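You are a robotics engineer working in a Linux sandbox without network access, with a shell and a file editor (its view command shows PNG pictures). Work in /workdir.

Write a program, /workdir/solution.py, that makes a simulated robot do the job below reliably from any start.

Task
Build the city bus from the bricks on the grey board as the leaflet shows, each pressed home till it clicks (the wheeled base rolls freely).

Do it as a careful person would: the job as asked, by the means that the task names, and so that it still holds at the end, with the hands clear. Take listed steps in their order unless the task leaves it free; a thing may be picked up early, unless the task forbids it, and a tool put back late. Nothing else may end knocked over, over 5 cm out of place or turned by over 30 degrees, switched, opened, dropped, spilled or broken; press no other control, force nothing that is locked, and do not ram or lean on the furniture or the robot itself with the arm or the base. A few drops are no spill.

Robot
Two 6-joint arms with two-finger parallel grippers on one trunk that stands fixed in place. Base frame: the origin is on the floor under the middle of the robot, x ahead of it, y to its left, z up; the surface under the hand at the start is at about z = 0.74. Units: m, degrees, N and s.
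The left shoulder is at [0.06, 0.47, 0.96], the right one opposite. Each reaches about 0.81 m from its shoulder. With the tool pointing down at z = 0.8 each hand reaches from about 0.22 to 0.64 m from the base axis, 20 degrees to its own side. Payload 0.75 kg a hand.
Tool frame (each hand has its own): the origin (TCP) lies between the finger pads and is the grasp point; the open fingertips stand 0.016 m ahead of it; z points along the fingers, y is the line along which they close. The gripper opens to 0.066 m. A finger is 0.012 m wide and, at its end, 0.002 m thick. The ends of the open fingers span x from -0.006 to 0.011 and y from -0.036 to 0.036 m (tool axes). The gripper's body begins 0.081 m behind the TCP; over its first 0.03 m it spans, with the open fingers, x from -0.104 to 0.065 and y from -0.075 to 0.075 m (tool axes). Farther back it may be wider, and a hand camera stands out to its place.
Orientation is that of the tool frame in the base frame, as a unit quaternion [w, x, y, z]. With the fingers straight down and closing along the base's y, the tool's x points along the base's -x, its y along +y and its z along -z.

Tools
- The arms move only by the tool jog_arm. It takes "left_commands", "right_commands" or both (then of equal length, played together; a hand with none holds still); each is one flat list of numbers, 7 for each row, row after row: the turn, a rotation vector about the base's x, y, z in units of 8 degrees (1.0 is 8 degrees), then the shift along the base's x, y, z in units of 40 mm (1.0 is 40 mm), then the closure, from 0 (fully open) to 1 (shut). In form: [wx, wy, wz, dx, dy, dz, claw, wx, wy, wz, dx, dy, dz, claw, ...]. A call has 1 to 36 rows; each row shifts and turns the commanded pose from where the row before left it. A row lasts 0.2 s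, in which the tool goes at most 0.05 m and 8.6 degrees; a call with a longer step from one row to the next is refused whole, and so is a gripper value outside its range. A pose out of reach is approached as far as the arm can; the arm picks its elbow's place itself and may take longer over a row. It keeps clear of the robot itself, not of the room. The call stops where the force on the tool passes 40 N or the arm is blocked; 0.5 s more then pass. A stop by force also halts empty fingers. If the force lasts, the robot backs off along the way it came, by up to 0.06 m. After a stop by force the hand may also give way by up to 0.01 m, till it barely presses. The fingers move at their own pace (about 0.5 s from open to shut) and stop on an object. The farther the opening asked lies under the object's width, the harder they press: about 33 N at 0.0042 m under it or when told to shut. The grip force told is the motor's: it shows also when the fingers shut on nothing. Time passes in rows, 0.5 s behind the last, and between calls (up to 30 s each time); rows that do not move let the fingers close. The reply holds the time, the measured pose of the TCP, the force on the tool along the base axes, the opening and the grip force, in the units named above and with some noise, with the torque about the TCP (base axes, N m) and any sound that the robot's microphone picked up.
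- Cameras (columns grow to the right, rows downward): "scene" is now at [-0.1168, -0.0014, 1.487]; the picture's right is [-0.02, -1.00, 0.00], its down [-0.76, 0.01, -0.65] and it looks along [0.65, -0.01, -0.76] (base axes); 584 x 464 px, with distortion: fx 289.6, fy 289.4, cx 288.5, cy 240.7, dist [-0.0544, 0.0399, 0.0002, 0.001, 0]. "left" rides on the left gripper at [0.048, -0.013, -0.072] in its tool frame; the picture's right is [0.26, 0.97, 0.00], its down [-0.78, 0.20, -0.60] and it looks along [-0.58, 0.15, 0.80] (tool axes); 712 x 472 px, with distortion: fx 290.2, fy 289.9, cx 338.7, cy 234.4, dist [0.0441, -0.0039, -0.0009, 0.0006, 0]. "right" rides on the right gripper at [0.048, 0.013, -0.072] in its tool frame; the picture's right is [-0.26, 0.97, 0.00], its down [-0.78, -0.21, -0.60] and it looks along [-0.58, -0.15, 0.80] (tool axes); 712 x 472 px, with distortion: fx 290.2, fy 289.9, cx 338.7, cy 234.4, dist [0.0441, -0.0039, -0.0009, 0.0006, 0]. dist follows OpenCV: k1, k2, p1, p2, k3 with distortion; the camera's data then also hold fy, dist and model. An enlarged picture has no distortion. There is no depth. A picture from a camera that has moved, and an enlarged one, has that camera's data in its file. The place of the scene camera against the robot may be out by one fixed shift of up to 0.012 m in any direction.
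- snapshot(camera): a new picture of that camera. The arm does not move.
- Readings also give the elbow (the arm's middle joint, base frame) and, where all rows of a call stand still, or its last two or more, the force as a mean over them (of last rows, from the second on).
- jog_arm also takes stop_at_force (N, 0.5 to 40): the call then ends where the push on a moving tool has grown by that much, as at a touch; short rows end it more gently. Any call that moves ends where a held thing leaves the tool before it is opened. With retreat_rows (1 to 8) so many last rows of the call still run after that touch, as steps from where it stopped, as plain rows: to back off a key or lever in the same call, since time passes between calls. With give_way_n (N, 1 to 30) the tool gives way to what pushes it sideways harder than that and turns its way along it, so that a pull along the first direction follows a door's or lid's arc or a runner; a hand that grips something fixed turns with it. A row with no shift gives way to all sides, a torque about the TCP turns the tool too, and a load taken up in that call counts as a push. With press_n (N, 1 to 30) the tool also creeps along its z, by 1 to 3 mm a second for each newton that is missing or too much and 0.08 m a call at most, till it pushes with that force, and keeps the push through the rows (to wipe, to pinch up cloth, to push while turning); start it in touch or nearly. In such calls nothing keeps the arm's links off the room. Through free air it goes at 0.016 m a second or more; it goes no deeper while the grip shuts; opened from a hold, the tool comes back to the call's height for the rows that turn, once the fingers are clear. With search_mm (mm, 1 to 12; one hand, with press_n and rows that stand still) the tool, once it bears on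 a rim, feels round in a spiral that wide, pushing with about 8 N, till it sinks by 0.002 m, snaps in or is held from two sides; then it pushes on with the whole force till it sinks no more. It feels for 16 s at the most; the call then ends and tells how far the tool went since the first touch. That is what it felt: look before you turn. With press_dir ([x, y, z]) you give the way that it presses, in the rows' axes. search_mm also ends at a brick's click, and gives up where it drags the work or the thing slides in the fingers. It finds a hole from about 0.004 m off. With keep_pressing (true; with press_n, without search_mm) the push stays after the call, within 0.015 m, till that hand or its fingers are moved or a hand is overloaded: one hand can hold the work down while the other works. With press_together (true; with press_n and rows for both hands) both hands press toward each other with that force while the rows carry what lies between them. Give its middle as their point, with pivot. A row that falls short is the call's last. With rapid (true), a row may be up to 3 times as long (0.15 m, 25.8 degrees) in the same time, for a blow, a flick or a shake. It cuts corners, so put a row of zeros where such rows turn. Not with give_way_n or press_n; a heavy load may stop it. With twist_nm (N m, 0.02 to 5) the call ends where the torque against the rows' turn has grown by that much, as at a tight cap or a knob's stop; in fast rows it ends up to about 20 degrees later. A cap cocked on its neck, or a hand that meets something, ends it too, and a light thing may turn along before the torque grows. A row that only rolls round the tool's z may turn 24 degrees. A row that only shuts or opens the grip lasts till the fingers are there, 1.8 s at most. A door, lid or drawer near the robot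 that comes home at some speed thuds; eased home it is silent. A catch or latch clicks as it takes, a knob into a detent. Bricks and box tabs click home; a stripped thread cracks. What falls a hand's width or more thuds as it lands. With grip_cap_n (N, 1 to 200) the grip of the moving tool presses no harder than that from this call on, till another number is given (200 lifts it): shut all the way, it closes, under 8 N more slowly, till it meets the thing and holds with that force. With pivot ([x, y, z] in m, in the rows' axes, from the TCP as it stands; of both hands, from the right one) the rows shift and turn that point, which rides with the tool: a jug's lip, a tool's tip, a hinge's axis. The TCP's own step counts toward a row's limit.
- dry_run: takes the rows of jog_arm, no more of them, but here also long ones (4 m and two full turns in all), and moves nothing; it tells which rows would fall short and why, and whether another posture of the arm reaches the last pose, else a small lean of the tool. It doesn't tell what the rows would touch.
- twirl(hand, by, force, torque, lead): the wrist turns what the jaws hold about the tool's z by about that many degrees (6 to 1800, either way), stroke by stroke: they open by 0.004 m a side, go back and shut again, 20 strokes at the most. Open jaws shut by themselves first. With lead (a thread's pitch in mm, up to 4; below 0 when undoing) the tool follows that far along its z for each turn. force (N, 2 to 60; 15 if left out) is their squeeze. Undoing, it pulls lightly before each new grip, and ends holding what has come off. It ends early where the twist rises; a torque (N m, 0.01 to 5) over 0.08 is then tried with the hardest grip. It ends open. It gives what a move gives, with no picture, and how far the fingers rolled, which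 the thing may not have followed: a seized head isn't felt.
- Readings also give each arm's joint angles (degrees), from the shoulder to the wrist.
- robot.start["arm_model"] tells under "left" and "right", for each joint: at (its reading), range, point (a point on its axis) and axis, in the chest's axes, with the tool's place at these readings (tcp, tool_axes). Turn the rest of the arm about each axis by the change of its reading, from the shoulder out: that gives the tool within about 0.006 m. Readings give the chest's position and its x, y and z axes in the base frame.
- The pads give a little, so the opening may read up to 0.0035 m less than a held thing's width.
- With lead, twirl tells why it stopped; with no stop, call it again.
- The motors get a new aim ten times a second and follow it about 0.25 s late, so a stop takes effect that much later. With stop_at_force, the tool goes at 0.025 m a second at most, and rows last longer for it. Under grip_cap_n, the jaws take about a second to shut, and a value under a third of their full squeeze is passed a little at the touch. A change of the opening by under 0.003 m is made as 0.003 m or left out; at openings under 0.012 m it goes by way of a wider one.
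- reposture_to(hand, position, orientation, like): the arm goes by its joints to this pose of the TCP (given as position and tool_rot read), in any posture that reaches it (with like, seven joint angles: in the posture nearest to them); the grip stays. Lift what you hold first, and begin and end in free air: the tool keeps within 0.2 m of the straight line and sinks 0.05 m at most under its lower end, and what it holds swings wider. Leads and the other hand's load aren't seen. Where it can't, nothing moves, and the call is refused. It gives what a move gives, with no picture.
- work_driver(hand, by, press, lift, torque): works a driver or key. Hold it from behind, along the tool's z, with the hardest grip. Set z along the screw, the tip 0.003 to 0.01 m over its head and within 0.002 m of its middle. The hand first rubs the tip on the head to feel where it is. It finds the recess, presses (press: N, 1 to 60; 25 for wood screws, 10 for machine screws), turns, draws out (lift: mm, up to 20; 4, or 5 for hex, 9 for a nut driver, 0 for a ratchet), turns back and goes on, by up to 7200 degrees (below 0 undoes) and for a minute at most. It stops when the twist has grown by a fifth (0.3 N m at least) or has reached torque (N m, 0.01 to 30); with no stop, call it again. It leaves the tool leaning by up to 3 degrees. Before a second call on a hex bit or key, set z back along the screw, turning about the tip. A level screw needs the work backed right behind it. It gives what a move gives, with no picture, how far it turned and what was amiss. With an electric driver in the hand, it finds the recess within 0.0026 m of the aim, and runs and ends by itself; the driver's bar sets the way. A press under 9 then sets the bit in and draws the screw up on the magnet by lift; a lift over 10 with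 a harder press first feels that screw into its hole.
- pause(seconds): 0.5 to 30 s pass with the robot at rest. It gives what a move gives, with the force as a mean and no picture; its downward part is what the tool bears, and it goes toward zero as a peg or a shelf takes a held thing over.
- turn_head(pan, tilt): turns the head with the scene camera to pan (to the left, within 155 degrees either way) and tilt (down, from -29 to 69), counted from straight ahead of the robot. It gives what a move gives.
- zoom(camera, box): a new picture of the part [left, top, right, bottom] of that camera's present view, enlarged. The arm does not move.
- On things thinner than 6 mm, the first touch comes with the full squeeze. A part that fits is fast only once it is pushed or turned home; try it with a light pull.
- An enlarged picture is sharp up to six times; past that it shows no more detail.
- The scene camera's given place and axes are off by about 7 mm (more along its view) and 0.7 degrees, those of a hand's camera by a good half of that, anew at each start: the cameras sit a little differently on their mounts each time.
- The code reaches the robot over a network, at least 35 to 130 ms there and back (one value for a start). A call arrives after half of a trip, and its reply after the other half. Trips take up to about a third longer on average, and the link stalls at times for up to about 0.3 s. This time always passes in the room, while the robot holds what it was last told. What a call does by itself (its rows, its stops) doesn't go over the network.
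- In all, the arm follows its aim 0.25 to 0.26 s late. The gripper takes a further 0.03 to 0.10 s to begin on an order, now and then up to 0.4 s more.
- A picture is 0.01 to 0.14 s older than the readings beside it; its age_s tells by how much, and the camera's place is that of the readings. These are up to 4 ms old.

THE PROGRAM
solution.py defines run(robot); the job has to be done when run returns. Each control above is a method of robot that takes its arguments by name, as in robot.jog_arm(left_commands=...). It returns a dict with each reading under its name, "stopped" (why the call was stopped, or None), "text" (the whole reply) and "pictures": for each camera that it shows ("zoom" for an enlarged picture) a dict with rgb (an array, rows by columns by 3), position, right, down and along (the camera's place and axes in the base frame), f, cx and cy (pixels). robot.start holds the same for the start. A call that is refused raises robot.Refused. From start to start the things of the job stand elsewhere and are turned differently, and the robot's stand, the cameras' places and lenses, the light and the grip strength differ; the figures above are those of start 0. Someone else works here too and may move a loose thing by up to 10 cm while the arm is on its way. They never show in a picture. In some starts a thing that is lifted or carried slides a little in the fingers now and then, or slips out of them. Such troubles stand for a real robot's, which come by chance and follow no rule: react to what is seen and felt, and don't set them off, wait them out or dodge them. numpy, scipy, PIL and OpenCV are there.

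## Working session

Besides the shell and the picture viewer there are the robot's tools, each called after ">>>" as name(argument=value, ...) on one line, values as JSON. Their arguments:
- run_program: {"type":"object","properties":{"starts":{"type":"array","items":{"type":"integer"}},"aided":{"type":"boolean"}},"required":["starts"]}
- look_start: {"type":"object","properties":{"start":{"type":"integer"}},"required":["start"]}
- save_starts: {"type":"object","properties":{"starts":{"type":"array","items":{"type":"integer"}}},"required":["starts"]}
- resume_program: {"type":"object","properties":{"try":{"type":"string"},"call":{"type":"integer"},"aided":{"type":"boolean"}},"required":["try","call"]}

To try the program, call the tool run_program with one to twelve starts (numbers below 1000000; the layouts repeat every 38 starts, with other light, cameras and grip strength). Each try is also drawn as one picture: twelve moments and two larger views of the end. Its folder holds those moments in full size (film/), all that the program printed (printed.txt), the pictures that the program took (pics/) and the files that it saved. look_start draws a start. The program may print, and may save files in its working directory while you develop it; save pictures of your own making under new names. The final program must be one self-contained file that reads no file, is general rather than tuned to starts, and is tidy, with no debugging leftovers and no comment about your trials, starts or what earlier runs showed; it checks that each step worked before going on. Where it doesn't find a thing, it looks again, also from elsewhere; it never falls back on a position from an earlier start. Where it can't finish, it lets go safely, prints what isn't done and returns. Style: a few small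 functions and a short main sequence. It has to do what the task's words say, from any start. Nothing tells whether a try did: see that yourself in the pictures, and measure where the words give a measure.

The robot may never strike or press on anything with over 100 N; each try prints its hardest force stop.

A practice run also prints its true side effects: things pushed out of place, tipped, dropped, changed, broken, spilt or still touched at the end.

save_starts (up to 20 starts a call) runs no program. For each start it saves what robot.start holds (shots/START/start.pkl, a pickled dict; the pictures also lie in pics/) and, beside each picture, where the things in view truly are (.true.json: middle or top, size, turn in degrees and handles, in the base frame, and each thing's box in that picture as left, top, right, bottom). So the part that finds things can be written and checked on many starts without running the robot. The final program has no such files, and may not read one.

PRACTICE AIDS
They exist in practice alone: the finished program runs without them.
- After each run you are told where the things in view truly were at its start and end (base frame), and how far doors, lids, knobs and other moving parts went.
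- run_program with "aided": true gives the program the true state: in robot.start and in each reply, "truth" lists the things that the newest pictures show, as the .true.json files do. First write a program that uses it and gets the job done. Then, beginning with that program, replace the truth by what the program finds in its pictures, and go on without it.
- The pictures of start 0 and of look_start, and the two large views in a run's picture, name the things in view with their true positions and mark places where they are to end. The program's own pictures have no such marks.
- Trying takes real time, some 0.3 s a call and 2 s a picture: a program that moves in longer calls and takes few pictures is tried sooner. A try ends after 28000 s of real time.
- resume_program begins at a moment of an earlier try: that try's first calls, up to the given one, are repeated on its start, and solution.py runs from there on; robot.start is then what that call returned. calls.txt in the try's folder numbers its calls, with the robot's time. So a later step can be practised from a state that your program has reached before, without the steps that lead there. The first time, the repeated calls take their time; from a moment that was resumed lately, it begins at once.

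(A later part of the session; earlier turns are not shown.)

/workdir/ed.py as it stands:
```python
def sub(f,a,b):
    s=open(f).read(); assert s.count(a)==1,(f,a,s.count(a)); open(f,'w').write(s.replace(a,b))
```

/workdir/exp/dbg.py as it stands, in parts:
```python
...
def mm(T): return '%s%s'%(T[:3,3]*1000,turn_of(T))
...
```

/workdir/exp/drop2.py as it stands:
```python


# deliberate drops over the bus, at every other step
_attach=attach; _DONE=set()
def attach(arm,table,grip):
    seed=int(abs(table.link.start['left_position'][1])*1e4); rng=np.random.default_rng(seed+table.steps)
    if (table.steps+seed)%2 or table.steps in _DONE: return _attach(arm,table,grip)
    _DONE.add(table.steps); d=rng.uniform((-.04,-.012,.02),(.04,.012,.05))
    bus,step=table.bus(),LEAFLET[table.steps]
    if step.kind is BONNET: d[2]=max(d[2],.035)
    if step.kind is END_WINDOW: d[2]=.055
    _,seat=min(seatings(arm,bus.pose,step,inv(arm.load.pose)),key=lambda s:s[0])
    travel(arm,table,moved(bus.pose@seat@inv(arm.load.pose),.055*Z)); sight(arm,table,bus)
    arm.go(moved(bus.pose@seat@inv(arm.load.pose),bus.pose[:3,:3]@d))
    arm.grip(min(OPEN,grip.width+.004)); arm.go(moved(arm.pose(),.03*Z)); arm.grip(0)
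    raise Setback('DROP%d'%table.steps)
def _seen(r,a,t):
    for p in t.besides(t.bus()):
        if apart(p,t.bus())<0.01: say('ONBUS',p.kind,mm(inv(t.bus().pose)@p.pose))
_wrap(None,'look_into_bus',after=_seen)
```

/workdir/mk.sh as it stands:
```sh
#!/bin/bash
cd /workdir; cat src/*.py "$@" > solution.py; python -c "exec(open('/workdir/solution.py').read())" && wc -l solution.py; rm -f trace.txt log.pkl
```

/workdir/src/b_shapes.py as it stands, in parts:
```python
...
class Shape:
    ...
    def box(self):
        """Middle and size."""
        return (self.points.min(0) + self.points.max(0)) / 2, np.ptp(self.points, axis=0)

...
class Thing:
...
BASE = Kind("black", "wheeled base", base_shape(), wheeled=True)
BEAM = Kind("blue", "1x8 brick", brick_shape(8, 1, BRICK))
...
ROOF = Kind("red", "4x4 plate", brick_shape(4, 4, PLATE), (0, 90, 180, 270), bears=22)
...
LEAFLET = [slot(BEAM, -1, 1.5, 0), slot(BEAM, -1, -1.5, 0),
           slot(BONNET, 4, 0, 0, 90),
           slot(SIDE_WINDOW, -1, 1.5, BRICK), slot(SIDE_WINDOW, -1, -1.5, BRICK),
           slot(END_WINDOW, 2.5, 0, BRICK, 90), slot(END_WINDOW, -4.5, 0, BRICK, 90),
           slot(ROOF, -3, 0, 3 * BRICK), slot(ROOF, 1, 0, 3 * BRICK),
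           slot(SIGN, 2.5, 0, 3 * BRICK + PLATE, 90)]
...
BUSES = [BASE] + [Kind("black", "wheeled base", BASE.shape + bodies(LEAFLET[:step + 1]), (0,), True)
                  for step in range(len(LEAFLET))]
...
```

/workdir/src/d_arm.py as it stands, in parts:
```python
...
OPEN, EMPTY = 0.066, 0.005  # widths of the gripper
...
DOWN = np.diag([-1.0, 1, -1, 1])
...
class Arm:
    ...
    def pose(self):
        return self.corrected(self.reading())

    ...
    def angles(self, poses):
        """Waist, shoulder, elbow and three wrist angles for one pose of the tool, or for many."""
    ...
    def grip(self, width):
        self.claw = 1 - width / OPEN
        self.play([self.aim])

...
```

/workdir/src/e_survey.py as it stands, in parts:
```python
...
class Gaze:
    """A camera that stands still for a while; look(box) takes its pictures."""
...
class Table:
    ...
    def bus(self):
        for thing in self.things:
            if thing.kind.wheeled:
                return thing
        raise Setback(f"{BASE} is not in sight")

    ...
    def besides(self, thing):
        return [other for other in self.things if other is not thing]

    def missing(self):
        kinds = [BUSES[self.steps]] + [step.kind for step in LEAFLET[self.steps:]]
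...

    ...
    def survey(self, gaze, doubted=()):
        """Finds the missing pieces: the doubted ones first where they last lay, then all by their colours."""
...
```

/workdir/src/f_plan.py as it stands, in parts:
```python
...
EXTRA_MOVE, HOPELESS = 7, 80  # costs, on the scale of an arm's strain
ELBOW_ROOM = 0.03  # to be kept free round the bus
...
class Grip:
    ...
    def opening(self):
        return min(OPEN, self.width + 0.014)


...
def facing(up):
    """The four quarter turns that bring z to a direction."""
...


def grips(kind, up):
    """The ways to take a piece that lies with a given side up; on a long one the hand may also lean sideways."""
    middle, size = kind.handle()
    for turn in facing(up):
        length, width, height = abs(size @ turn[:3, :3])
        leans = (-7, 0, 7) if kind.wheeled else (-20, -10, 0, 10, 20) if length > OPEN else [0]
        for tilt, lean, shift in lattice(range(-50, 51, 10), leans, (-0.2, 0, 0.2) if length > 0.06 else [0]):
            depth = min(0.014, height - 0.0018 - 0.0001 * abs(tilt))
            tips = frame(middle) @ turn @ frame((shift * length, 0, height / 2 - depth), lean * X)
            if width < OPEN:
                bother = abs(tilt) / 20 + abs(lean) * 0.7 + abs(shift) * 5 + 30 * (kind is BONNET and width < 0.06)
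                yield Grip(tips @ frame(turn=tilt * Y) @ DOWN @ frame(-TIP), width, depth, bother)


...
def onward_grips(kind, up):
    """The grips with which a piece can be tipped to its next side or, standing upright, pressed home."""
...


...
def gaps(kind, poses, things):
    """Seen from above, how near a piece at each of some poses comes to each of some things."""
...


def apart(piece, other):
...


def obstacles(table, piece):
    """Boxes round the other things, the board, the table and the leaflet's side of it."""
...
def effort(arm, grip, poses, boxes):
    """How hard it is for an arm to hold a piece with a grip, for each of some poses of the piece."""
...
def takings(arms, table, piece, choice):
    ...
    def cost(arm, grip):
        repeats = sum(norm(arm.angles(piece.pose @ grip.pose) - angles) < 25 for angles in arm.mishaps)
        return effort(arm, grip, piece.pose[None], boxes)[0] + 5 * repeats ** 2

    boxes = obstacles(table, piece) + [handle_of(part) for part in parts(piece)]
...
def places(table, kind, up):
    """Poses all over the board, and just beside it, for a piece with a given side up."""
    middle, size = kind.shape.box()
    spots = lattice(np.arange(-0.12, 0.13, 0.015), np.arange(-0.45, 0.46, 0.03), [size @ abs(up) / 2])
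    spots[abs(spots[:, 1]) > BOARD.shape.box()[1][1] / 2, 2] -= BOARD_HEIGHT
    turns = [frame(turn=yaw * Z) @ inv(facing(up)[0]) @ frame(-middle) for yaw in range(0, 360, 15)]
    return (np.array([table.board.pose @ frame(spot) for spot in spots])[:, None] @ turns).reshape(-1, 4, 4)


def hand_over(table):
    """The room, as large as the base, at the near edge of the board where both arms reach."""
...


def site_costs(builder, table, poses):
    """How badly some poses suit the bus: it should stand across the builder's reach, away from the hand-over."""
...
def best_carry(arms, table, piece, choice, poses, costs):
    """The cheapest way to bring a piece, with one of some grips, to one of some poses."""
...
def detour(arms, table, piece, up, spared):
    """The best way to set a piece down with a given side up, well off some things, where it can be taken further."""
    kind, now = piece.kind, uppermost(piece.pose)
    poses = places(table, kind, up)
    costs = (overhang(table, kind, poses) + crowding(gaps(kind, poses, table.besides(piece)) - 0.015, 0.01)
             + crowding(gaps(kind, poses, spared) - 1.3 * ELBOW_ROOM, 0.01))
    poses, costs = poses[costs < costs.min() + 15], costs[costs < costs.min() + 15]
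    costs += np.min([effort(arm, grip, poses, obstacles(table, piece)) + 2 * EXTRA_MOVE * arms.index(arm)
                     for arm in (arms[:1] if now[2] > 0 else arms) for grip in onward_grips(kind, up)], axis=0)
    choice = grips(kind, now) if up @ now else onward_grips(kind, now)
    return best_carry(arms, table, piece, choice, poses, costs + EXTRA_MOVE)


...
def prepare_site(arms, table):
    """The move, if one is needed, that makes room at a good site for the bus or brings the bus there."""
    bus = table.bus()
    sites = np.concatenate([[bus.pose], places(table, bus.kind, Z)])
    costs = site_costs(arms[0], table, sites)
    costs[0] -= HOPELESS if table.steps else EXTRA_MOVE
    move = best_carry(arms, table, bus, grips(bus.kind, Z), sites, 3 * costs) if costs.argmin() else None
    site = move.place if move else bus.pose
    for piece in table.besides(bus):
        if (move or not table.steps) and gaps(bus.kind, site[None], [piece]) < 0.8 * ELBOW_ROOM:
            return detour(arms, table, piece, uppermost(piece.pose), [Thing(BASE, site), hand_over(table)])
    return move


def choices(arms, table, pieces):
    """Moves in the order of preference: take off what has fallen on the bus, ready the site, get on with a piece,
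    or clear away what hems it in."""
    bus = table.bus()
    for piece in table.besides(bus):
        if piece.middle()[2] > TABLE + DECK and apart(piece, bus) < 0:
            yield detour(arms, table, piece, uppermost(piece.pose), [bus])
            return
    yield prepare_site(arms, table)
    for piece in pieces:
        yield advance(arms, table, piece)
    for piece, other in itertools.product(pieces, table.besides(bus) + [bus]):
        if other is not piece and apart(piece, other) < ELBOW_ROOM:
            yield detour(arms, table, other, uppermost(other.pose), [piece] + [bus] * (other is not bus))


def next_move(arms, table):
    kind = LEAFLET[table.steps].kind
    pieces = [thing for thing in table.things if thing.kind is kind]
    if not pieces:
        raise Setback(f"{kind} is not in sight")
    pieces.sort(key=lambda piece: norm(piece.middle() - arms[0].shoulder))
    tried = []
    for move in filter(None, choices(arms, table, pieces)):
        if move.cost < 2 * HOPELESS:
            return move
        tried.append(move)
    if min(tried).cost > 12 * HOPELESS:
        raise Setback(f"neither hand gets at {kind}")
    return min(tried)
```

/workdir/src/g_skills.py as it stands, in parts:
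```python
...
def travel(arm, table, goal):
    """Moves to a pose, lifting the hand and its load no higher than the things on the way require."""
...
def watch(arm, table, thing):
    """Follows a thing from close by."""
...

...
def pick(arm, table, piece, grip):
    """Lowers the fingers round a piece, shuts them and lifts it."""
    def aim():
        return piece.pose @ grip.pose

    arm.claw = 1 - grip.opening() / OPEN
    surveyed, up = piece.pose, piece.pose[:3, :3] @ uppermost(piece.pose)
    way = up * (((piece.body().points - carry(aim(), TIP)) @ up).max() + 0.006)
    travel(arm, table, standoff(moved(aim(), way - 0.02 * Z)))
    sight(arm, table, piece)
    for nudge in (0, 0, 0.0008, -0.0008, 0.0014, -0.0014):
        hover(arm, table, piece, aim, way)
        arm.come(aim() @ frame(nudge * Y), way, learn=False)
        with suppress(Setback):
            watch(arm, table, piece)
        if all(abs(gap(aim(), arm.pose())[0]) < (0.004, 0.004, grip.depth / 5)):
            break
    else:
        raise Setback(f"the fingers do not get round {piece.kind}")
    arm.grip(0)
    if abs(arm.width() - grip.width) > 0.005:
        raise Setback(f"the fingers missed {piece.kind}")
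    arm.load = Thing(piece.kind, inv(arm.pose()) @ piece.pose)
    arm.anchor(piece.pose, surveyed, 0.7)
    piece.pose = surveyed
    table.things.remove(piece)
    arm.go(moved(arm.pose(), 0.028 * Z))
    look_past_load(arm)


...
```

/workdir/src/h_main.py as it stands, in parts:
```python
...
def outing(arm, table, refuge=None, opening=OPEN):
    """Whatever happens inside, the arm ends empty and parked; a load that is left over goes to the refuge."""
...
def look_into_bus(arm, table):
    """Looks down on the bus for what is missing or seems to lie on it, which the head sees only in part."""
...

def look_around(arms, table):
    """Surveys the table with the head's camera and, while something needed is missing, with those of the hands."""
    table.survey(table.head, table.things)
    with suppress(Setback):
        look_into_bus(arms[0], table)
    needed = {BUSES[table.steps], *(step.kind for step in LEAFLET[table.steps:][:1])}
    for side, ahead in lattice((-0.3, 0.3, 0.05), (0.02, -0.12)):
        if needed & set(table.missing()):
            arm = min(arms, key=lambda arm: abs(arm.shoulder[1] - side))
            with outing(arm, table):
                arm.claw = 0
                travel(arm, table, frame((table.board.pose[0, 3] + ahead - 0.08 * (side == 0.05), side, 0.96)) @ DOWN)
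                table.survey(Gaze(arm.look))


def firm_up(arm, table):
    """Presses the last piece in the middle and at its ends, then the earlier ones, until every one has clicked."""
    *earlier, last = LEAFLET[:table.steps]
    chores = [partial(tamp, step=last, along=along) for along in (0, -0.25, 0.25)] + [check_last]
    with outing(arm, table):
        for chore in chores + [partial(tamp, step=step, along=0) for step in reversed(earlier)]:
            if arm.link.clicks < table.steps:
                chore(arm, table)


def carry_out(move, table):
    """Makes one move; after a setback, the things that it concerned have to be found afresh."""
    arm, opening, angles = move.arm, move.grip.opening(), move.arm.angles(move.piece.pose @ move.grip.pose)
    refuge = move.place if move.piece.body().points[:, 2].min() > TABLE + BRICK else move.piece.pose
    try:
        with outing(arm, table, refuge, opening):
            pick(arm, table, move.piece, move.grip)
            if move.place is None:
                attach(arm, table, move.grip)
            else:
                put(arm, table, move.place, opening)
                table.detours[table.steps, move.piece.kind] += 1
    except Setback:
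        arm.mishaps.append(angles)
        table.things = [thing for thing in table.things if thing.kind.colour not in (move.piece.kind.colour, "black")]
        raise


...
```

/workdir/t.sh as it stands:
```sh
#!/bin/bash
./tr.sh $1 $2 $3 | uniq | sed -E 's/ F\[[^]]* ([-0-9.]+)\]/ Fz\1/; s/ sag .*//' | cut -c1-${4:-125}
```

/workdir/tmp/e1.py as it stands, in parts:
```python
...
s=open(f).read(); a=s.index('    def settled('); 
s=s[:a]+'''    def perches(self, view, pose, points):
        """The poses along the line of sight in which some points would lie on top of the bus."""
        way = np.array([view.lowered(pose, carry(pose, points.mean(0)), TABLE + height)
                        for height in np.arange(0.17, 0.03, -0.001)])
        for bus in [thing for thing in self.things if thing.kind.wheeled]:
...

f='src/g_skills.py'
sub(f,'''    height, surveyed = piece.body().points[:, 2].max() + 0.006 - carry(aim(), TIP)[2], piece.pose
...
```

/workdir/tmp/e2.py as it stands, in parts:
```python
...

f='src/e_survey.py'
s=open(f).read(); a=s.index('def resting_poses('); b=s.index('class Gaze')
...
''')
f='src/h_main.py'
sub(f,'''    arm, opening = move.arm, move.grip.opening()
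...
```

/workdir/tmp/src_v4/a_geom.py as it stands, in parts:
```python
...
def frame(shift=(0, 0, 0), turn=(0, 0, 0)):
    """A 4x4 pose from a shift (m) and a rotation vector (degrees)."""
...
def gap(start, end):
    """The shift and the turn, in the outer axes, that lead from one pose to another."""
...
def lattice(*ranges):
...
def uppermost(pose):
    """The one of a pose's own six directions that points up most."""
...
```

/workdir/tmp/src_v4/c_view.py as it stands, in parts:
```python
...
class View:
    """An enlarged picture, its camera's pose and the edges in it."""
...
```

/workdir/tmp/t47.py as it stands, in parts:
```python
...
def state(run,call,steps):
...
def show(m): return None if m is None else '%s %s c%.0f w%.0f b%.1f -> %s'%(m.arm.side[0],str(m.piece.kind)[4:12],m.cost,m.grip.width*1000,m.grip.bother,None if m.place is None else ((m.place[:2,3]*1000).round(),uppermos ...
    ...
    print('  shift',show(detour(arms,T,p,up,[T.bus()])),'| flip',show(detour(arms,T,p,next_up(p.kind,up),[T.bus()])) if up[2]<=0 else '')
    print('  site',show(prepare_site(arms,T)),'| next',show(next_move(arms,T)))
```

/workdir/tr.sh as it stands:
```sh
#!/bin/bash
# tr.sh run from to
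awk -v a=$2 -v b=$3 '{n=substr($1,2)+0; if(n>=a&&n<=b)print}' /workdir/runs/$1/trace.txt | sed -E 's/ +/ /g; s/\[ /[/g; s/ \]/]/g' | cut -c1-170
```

View /workdir/tmp/a.png

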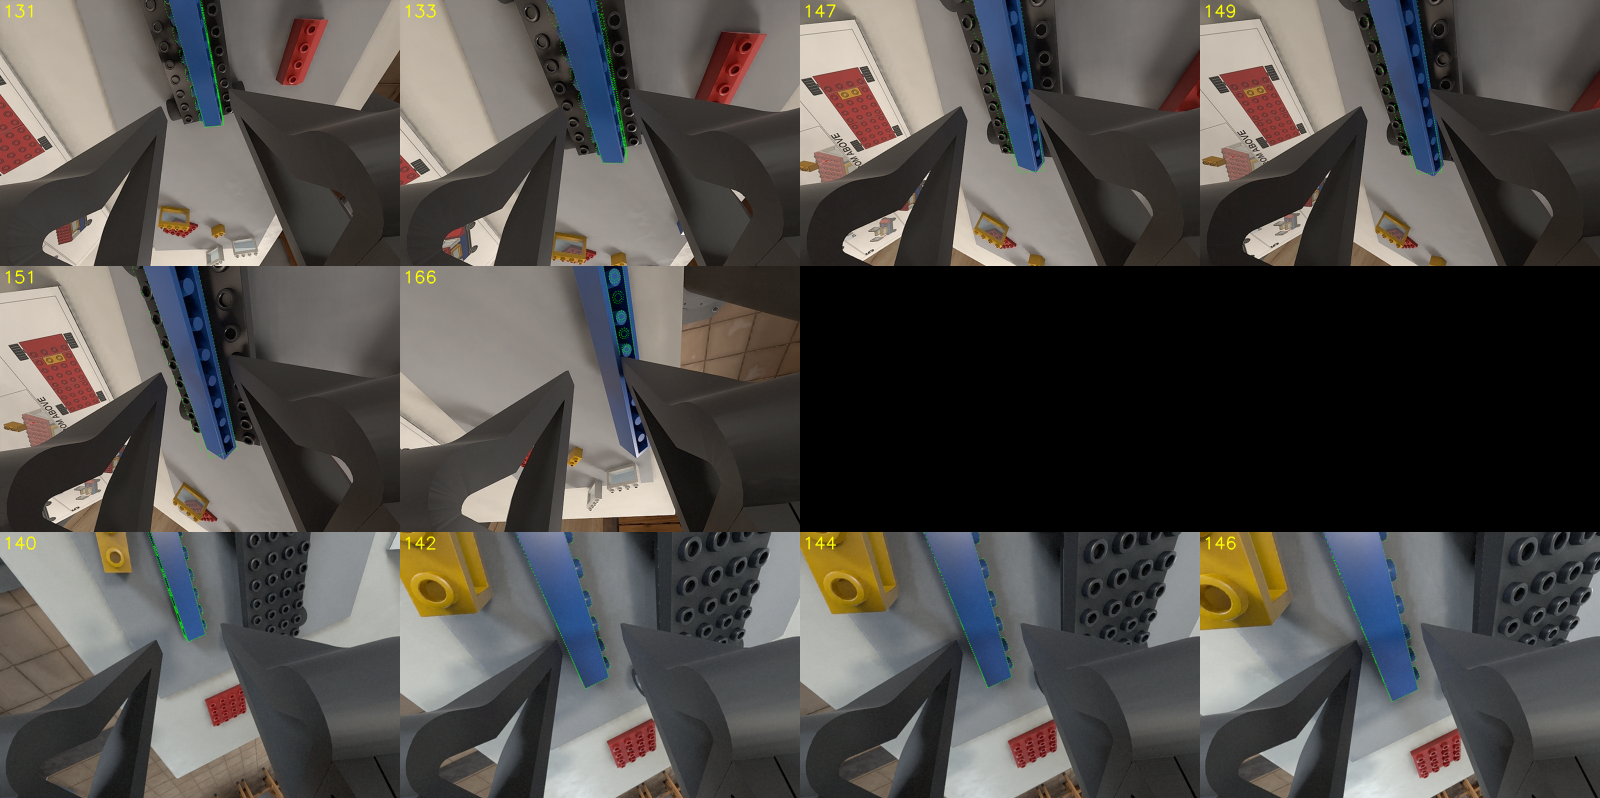

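```bash
cd /workdir && python - <<'E'
from ed import sub
e,f,g,h=('src/%s.py'%n for n in('e_survey','f_plan','g_skills','h_main'))
sub(f,"(-20, -10, 0, 10, 20) if length > OPEN else [0]","(-16, -8, 0, 8, 16) if length * up[2] > OPEN else [0]")
sub(f,"on a long one the hand may also lean sideways.","a long upright one also with a sideways lean.")
sub(g,'''        with suppress(Setback):
            watch(arm, table, piece)
        if all(''','''        if piece.kind not in BUSES[4:]:  # its walls are now too near for the camera
            watch(arm, table, piece)
        if all(''')
sub(f,'''        repeats = sum(norm(arm.angles(piece.pose @ grip.pose) - angles) < 25 for angles in arm.mishaps)
        return effort(arm, grip, piece.pose[None], boxes)[0] + 5 * repeats ** 2
''','''        mishaps = [gap(tool, piece.pose @ grip.pose) for tool in arm.mishaps]
        alike = [norm(turn) < 25 for shift, turn in mishaps if norm(shift) < 0.06]
        return effort(arm, grip, piece.pose[None], boxes)[0] + 3 * len(alike) ** 2 + 4 * sum(alike) ** 2
''')
sub(h,"arm, opening, angles = move.arm, move.grip.opening(), move.arm.angles(move.piece.pose @ move.grip.pose)","arm, opening, tool = move.arm, move.grip.opening(), move.piece.pose @ move.grip.pose")
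sub(h,"arm.mishaps.append(angles)","arm.mishaps.append(tool)")
sub(f,'''    """Poses all over the board, and just beside it, for a piece with a given side up."""
    middle, size = kind.shape.box()
    spots = lattice(np.arange(-0.12, 0.13, 0.015), np.arange(-0.45, 0.46, 0.03), [size @ abs(up) / 2])
''','''    """Poses all over the board, and just beside it, for a piece with a given side up. A plate does not stay on its
    edge, so it is leant to come down with its studs up."""
    middle, size = kind.shape.box()
    stance = frame(turn=14 * (kind is ROOF) * np.cross(up, Z)) @ facing(up)[0]
    spots = lattice(np.arange(-0.12, 0.13, 0.015), np.arange(-0.45, 0.46, 0.03), [size @ abs(stance[:3, 2]) / 2])
''')
sub(f,"@ inv(facing(up)[0]) @ frame(-middle)","@ inv(stance) @ frame(-middle)")
sub(f,'''    costs += np.min([effort(arm, grip, poses, obstacles(table, piece)) + 2 * EXTRA_MOVE * arms.index(arm)
                     for arm in (arms[:1] if now[2] > 0 else arms) for grip in onward_grips(kind, up)], axis=0)
''','''    if kind.wheeled:
        costs += site_costs(arms[0], table, poses)
    else:
        costs += np.min([effort(arm, grip, poses, obstacles(table, piece)) + 2 * EXTRA_MOVE * arms.index(arm)
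                         for arm in (arms[:1] if now[2] > 0 else arms) for grip in onward_grips(kind, up)], axis=0)
''')
sub(f,'''    costs[0] -= HOPELESS if table.steps else EXTRA_MOVE
    move = best_carry(arms, table, bus, grips(bus.kind, Z), sites, 3 * costs) if costs.argmin() else None
    site = move.place if move else bus.pose
    for piece in table.besides(bus):
        if (move or not table.steps) and gaps(bus.kind, site[None], [piece]) < 0.8 * ELBOW_ROOM:
''','''    costs[0] -= HOPELESS / 2 if table.steps or table.detours[0, BASE] else EXTRA_MOVE
    costs = 3 * (costs - costs.min())
    move = best_carry(arms, table, bus, grips(bus.kind, Z), sites, costs) if costs[0] else None
    site = move.place if move else bus.pose
    for piece in table.besides(bus) if move or not table.steps else ():
        if gaps(bus.kind, site[None], [piece]) < 0.8 * ELBOW_ROOM and table.detours[table.steps, piece.kind] < 2:
''')
sub(f,'''            return detour(arms, table, piece, uppermost(piece.pose), [Thing(BASE, site), hand_over(table)])
    return move
''','''            yield detour(arms, table, piece, uppermost(piece.pose), [Thing(BASE, site), hand_over(table)])
            crowded = True
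    if move:
        yield detour(arms, table, bus, Z, []) if crowded else move
''')
sub(f,"    site = move.place if move else bus.pose\n","    site = Thing(BASE, move.place if move else bus.pose)\n    crowd = [piece for piece in table.besides(bus) if apart(site, piece) < 0.8 * ELBOW_ROOM]\n")
sub(f,'''    for piece in table.besides(bus) if move or not table.steps else ():
        if gaps(bus.kind, site[None], [piece]) < 0.8 * ELBOW_ROOM and table.detours[table.steps, piece.kind] < 2:
            yield detour(arms, table, piece, uppermost(piece.pose), [Thing(BASE, site), hand_over(table)])
            crowded = True
''','''    for piece in crowd:
        if (move or not table.steps) and table.detours[table.steps, piece.kind] < 2:
            yield detour(arms, table, piece, uppermost(piece.pose), [site, hand_over(table)])
''')
sub(f,"if crowded else move","if crowd else move")
sub(f,'"""The move, if one is needed, that makes room at a good site for the bus or brings the bus there."""','"""The moves, if any are needed, that make room at a good site for the bus and bring the bus there."""')
sub(f,"    yield prepare_site(arms, table)","    if table.detours[table.steps, bus.kind] < 2:\n        yield from prepare_site(arms, table)")
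sub(f,'''    for move in filter(None, choices(arms, table, pieces)):
        if move.cost < 2 * HOPELESS:''','''    for move in choices(arms, table, pieces):
        if move.cost < 1.2 * HOPELESS:''')
sub('tmp/t47.py',"show(prepare_site(arms,T))","[show(m) for m in prepare_site(arms,T)]")
E
python tmp/t47.py 023_start23:197:0 023_start23:289:0 023_start20:1066:7 023_start21:258:1 023_start24:180:0 & python tmp/t10.py tmp/p.png 20 21 24 18 | cut -c1-150; wait
./t.sh 023_start20 326 415 | grep -E 'misfit|push [1-9][0-9]|!!' | cut -c1-70 | tr '\n' ';' | sed 's/push/p/g; s/misfit/m/g' | cut -c1-2200
```

```text
20 26s Rred>:33 Ryel>:27 Rbla>t12:34L7b33 Rblu:16 Lblu>t20:34 Rblu:19 Rred:16 Ryel:12 Lyel>t40:32 Ryel:16 Lwhi>t40:32 Rwhi:15 Lwhi>t30:32 Rwhi:15 Rred
21 26s Rred>t20:48b31 Ryel>:28 Rbla>t30:23 Rblu:14 Lblu>t20:33 Rblu:15 Rred:16 Ryel:14 Lyel>t30:30 Ryel:14 Lwhi>t30:30 Rwhi:15 Lwhi>t40:35 Rwhi:14 Rre
24 24s Rred>:90 Rred>:47 Rbla>t10:19 Rblu:21 Lblu>t30:34 Rblu:15 Rred:16 Ryel:12 Lyel>t30:34 Ryel:14 Lwhi>t30:31 Rwhi:14 Lwhi>t30:34 Rwhi:13 Rred:20 L
18 24s Rred>:49 Rbla>:15 Rblu:12 Lblu>t30:34 Rblu:15 Rred>t10:51b26 Rred:17 Ryel:12 Lyel>t30:35 Ryel:14 Lwhi>t30:31 Rwhi:15 Lwhi>t30:36 Rwhi:13 Rred:2
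023_start23:197:0 missing []
  shift r blue 1x8 c46 w23 b1.5 -> (array([471., -48.]), array([ 0., -1.,  0.])) | flip r blue 1x8 c36 w23 b2.0 -> (array([437., -56.]), array([1., 0., 0.]))
  site ['r blue 1x8 c49 w23 b2.0 -> (array([573., -50.]), array([ 0., -1.,  0.]))'] | next r blue 1x8 c49 w23 b2.0 -> (array([573., -50.]), array([ 0., -1.,  0.]))
023_start23:289:0 missing []
  shift r blue 1x8 c45 w23 b0.5 -> (array([468., -48.]), array([ 0., -1.,  0.])) | flip r blue 1x8 c38 w23 b2.0 -> (array([438., -26.]), array([1., 0., 0.]))
  site ['r blue 1x8 c48 w23 b0.0 -> (array([ 393., -486.]), array([ 0., -1.,  0.]))'] | next r blue 1x8 c48 w23 b0.0 -> (array([ 393., -486.]), array([ 0., -1.,  0.]))
023_start20:1066:7 missing []
  shift r red 4x4  c47 w64 b0.0 -> (array([ 443., -416.]), array([ 0., -0., -1.])) | flip r red 4x4  c43 w64 b2.0 -> (array([ 429., -420.]), array([ 0., -1.,  0.]))
  site [] | next r red 4x4  c43 w64 b2.0 -> (array([ 429., -420.]), array([ 0., -1.,  0.]))
023_start21:258:1 missing []
  shift r blue 1x8 c636 w23 b3.0 -> (array([ 364., -209.]), array([ 0., -1.,  0.])) | flip r blue 1x8 c3861 w23 b3.5 -> (array([422., -89.]), array([1., 0., 0.]))
  site [] | next r red 4x4  c46 w64 b0.0 -> (array([411., -91.]), array([0., 0., 1.]))
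023_start24:180:0 missing ['the blue 1x8 brick']
  shift l blue 1x8 c38 w16 b1.0 -> (array([431., -31.]), array([0., 0., 1.])) | flip 
  site [] | next l blue 1x8 c38 w16 b1.0 -> (array([431., -31.]), array([0., 0., 1.]))
[344] m 2.0 [0.3 2. 4.9] [-0.8 -0.3 -0.];[347] m 0.9 [0.2 0.8 10.4] [-0.4 -0.8 -0.1];[354] m 1.0 [-0.4 0.9 4.6] [0.4 -0.2 -0.1];[357] m 0.8 [-0.6 -0.4 9.3] [0. -0.7 -0.1];[364] m 1.8 [1.5 -0.1 4.7] [1.4 -0.1 -0.3];[367] m 2.3 [2. -0.6 10.9] [1.6 -0.3 -0.3];[374] m 1.4 [-1. 0.7 4.4] [0.2 -0.1 -0.4];[375] p 12 [0.1 0. -0.2] Fz17.1 w14.7;[376] p 17 [0. 0.1 -0.1] Fz20.5 w14.7;[377] p 22 [0. 0. -0.1] Fz24.4 w14.7;[378] p 26 [0. 0.1 -0.5] Fz29.5 w14.7;[379] p 30 [-0.1 0. -0.1] Fz30.3 w14.7;[380] m 1.4 [-0.9 0.6 4.4] [1.1 -0.2 -0.4];[383] m 2.2 [-1.6 -0.1 9.4] [0.8 -0.7 -0.5];[390] m 1.6 [1. 0.9 4.6] [-0. -0.2 -0.2];[393] m 1.0 [0.6 -0.3 9.3] [-1.7 -0.9 -0.5];[404] m 0.2 [0.1 0. 3.4] [0.1 0.2 -0.1];[405] p 12 [-0.1 0.3 -0.7] Fz14.2 w14.7;[406] p 17 [0.2 0.1 -0.3] Fz21.5 w14.7;[407] p 22 [0. -0.4 -0.1] Fz25.3 w14.7;[408] !! jog_arm None click;[408] p 26 [-0.1 0.4 -2.7] Fz22.8 w14.7;
```

```bash
cd /workdir && python - <<'E'
from ed import sub
h='src/h_main.py'
s=open(h).read(); i=s.index('def look_around('); j=s.index('def firm_up(')
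s=s[:i]+'''def look_for(arms, table, kind):
    """Looks over the table with the hands' cameras, from one place after another, while a thing is missing."""
    for side, ahead in lattice((-0.3, 0.3, 0.05), (0.02, -0.12)):
        if kind in table.missing():
            arm = min(arms, key=lambda arm: abs(arm.shoulder[1] - side))
            with outing(arm, table):
                arm.claw = 0
                travel(arm, table, frame((table.board.pose[0, 3] + ahead - 0.08 * (side == 0.05), side, 0.96)) @ DOWN)
                table.survey(Gaze(arm.look))


def look_around(arms, table):
    """Surveys the table with the head's camera and, where that leaves something open, with those of the hands."""
    table.survey(table.head, table.things)
    look_for(arms, table, BUSES[table.steps])
    look_into_bus(arms[0], table)
    if table.steps < len(LEAFLET):
        look_for(arms, table, LEAFLET[table.steps].kind)


'''+s[j:]
open(h,'w').write(s)
E
cat > tmp/t48.py <<'E'
exec(open('tmp/t47.py').read().split("if __name__")[0])
f0=View.find
def f1(s,sh,*a,**k):
    r=f0(s,sh,*a,**k)
    if sh is BEAM.shape: print('  find %.2f/%d'%(r.score,max(r.merit,-999)),mm(r.pose))
    return r
View.find=f1
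state('023_start24',139,0); print(0.025*len(BEAM.shape.points))
E
python tmp/t48.py; ./t.sh 023_start24 126 138 | grep -E 'fit|surv'
```

```text
  find 0.50/86 [ 449.1 -275.8  752.2][-69.6  68.1 -68.7]
  find 0.50/86 [ 449.  -275.8  752.2][-69.7  68.1 -68.7]
  find 0.50/86 [ 448.7 -275.7  752.7][68.4 69.9 70.3]
  find 0.67/176 [395.9 211.7 736.6][ -6.4 -11.2  74.4]
  find 0.67/181 [394.3 210.8 738.9][  11.6   -7.3 -105.1]
  find 0.67/181 [393.7 210.5 739.7][ -6.9 -10.6  74.2]
26.700000000000003
[136] fit black 0.72/671 [15.4 -1.5 -1.6][-0. -0.1 0.]
[136] fit black 0.72/675 [0.1 0.2 0.2][0. -0. 0.]
[137] fit blue 0.77/138 [0.4 1.1 0.9][-0. 0.3 -0.3]
[137] fit blue 0.77/138 [-0.3 -0.8 0.6][-0.1 0. 0.]
[137] fit blue 0.77/138 [-0.5 -1.4 1.1][-0.1 -0.2 -0.3]
[138] fit blue 0.67/178 [-15.4 -0.9 -1.8][-0.6 -0.2 0.1]
[138] fit blue 0.67/183 [-0.3 0.2 -0.7][0. 0.1 0.]
[138] fit blue 0.67/183 [0.8 -0.7 -1.7][-0.4 -0.4 0.2]
[138] survey missing [] clicks 0 steps 0
```

```bash
cd /workdir && printf '\nMOST_SETBACKS=13\nMOST_MOVES=52\n' > exp/lim2.py && ./mk.sh exp/dbg.py exp/drop2.py exp/lim2.py
```

```text
1620 solution.py
```

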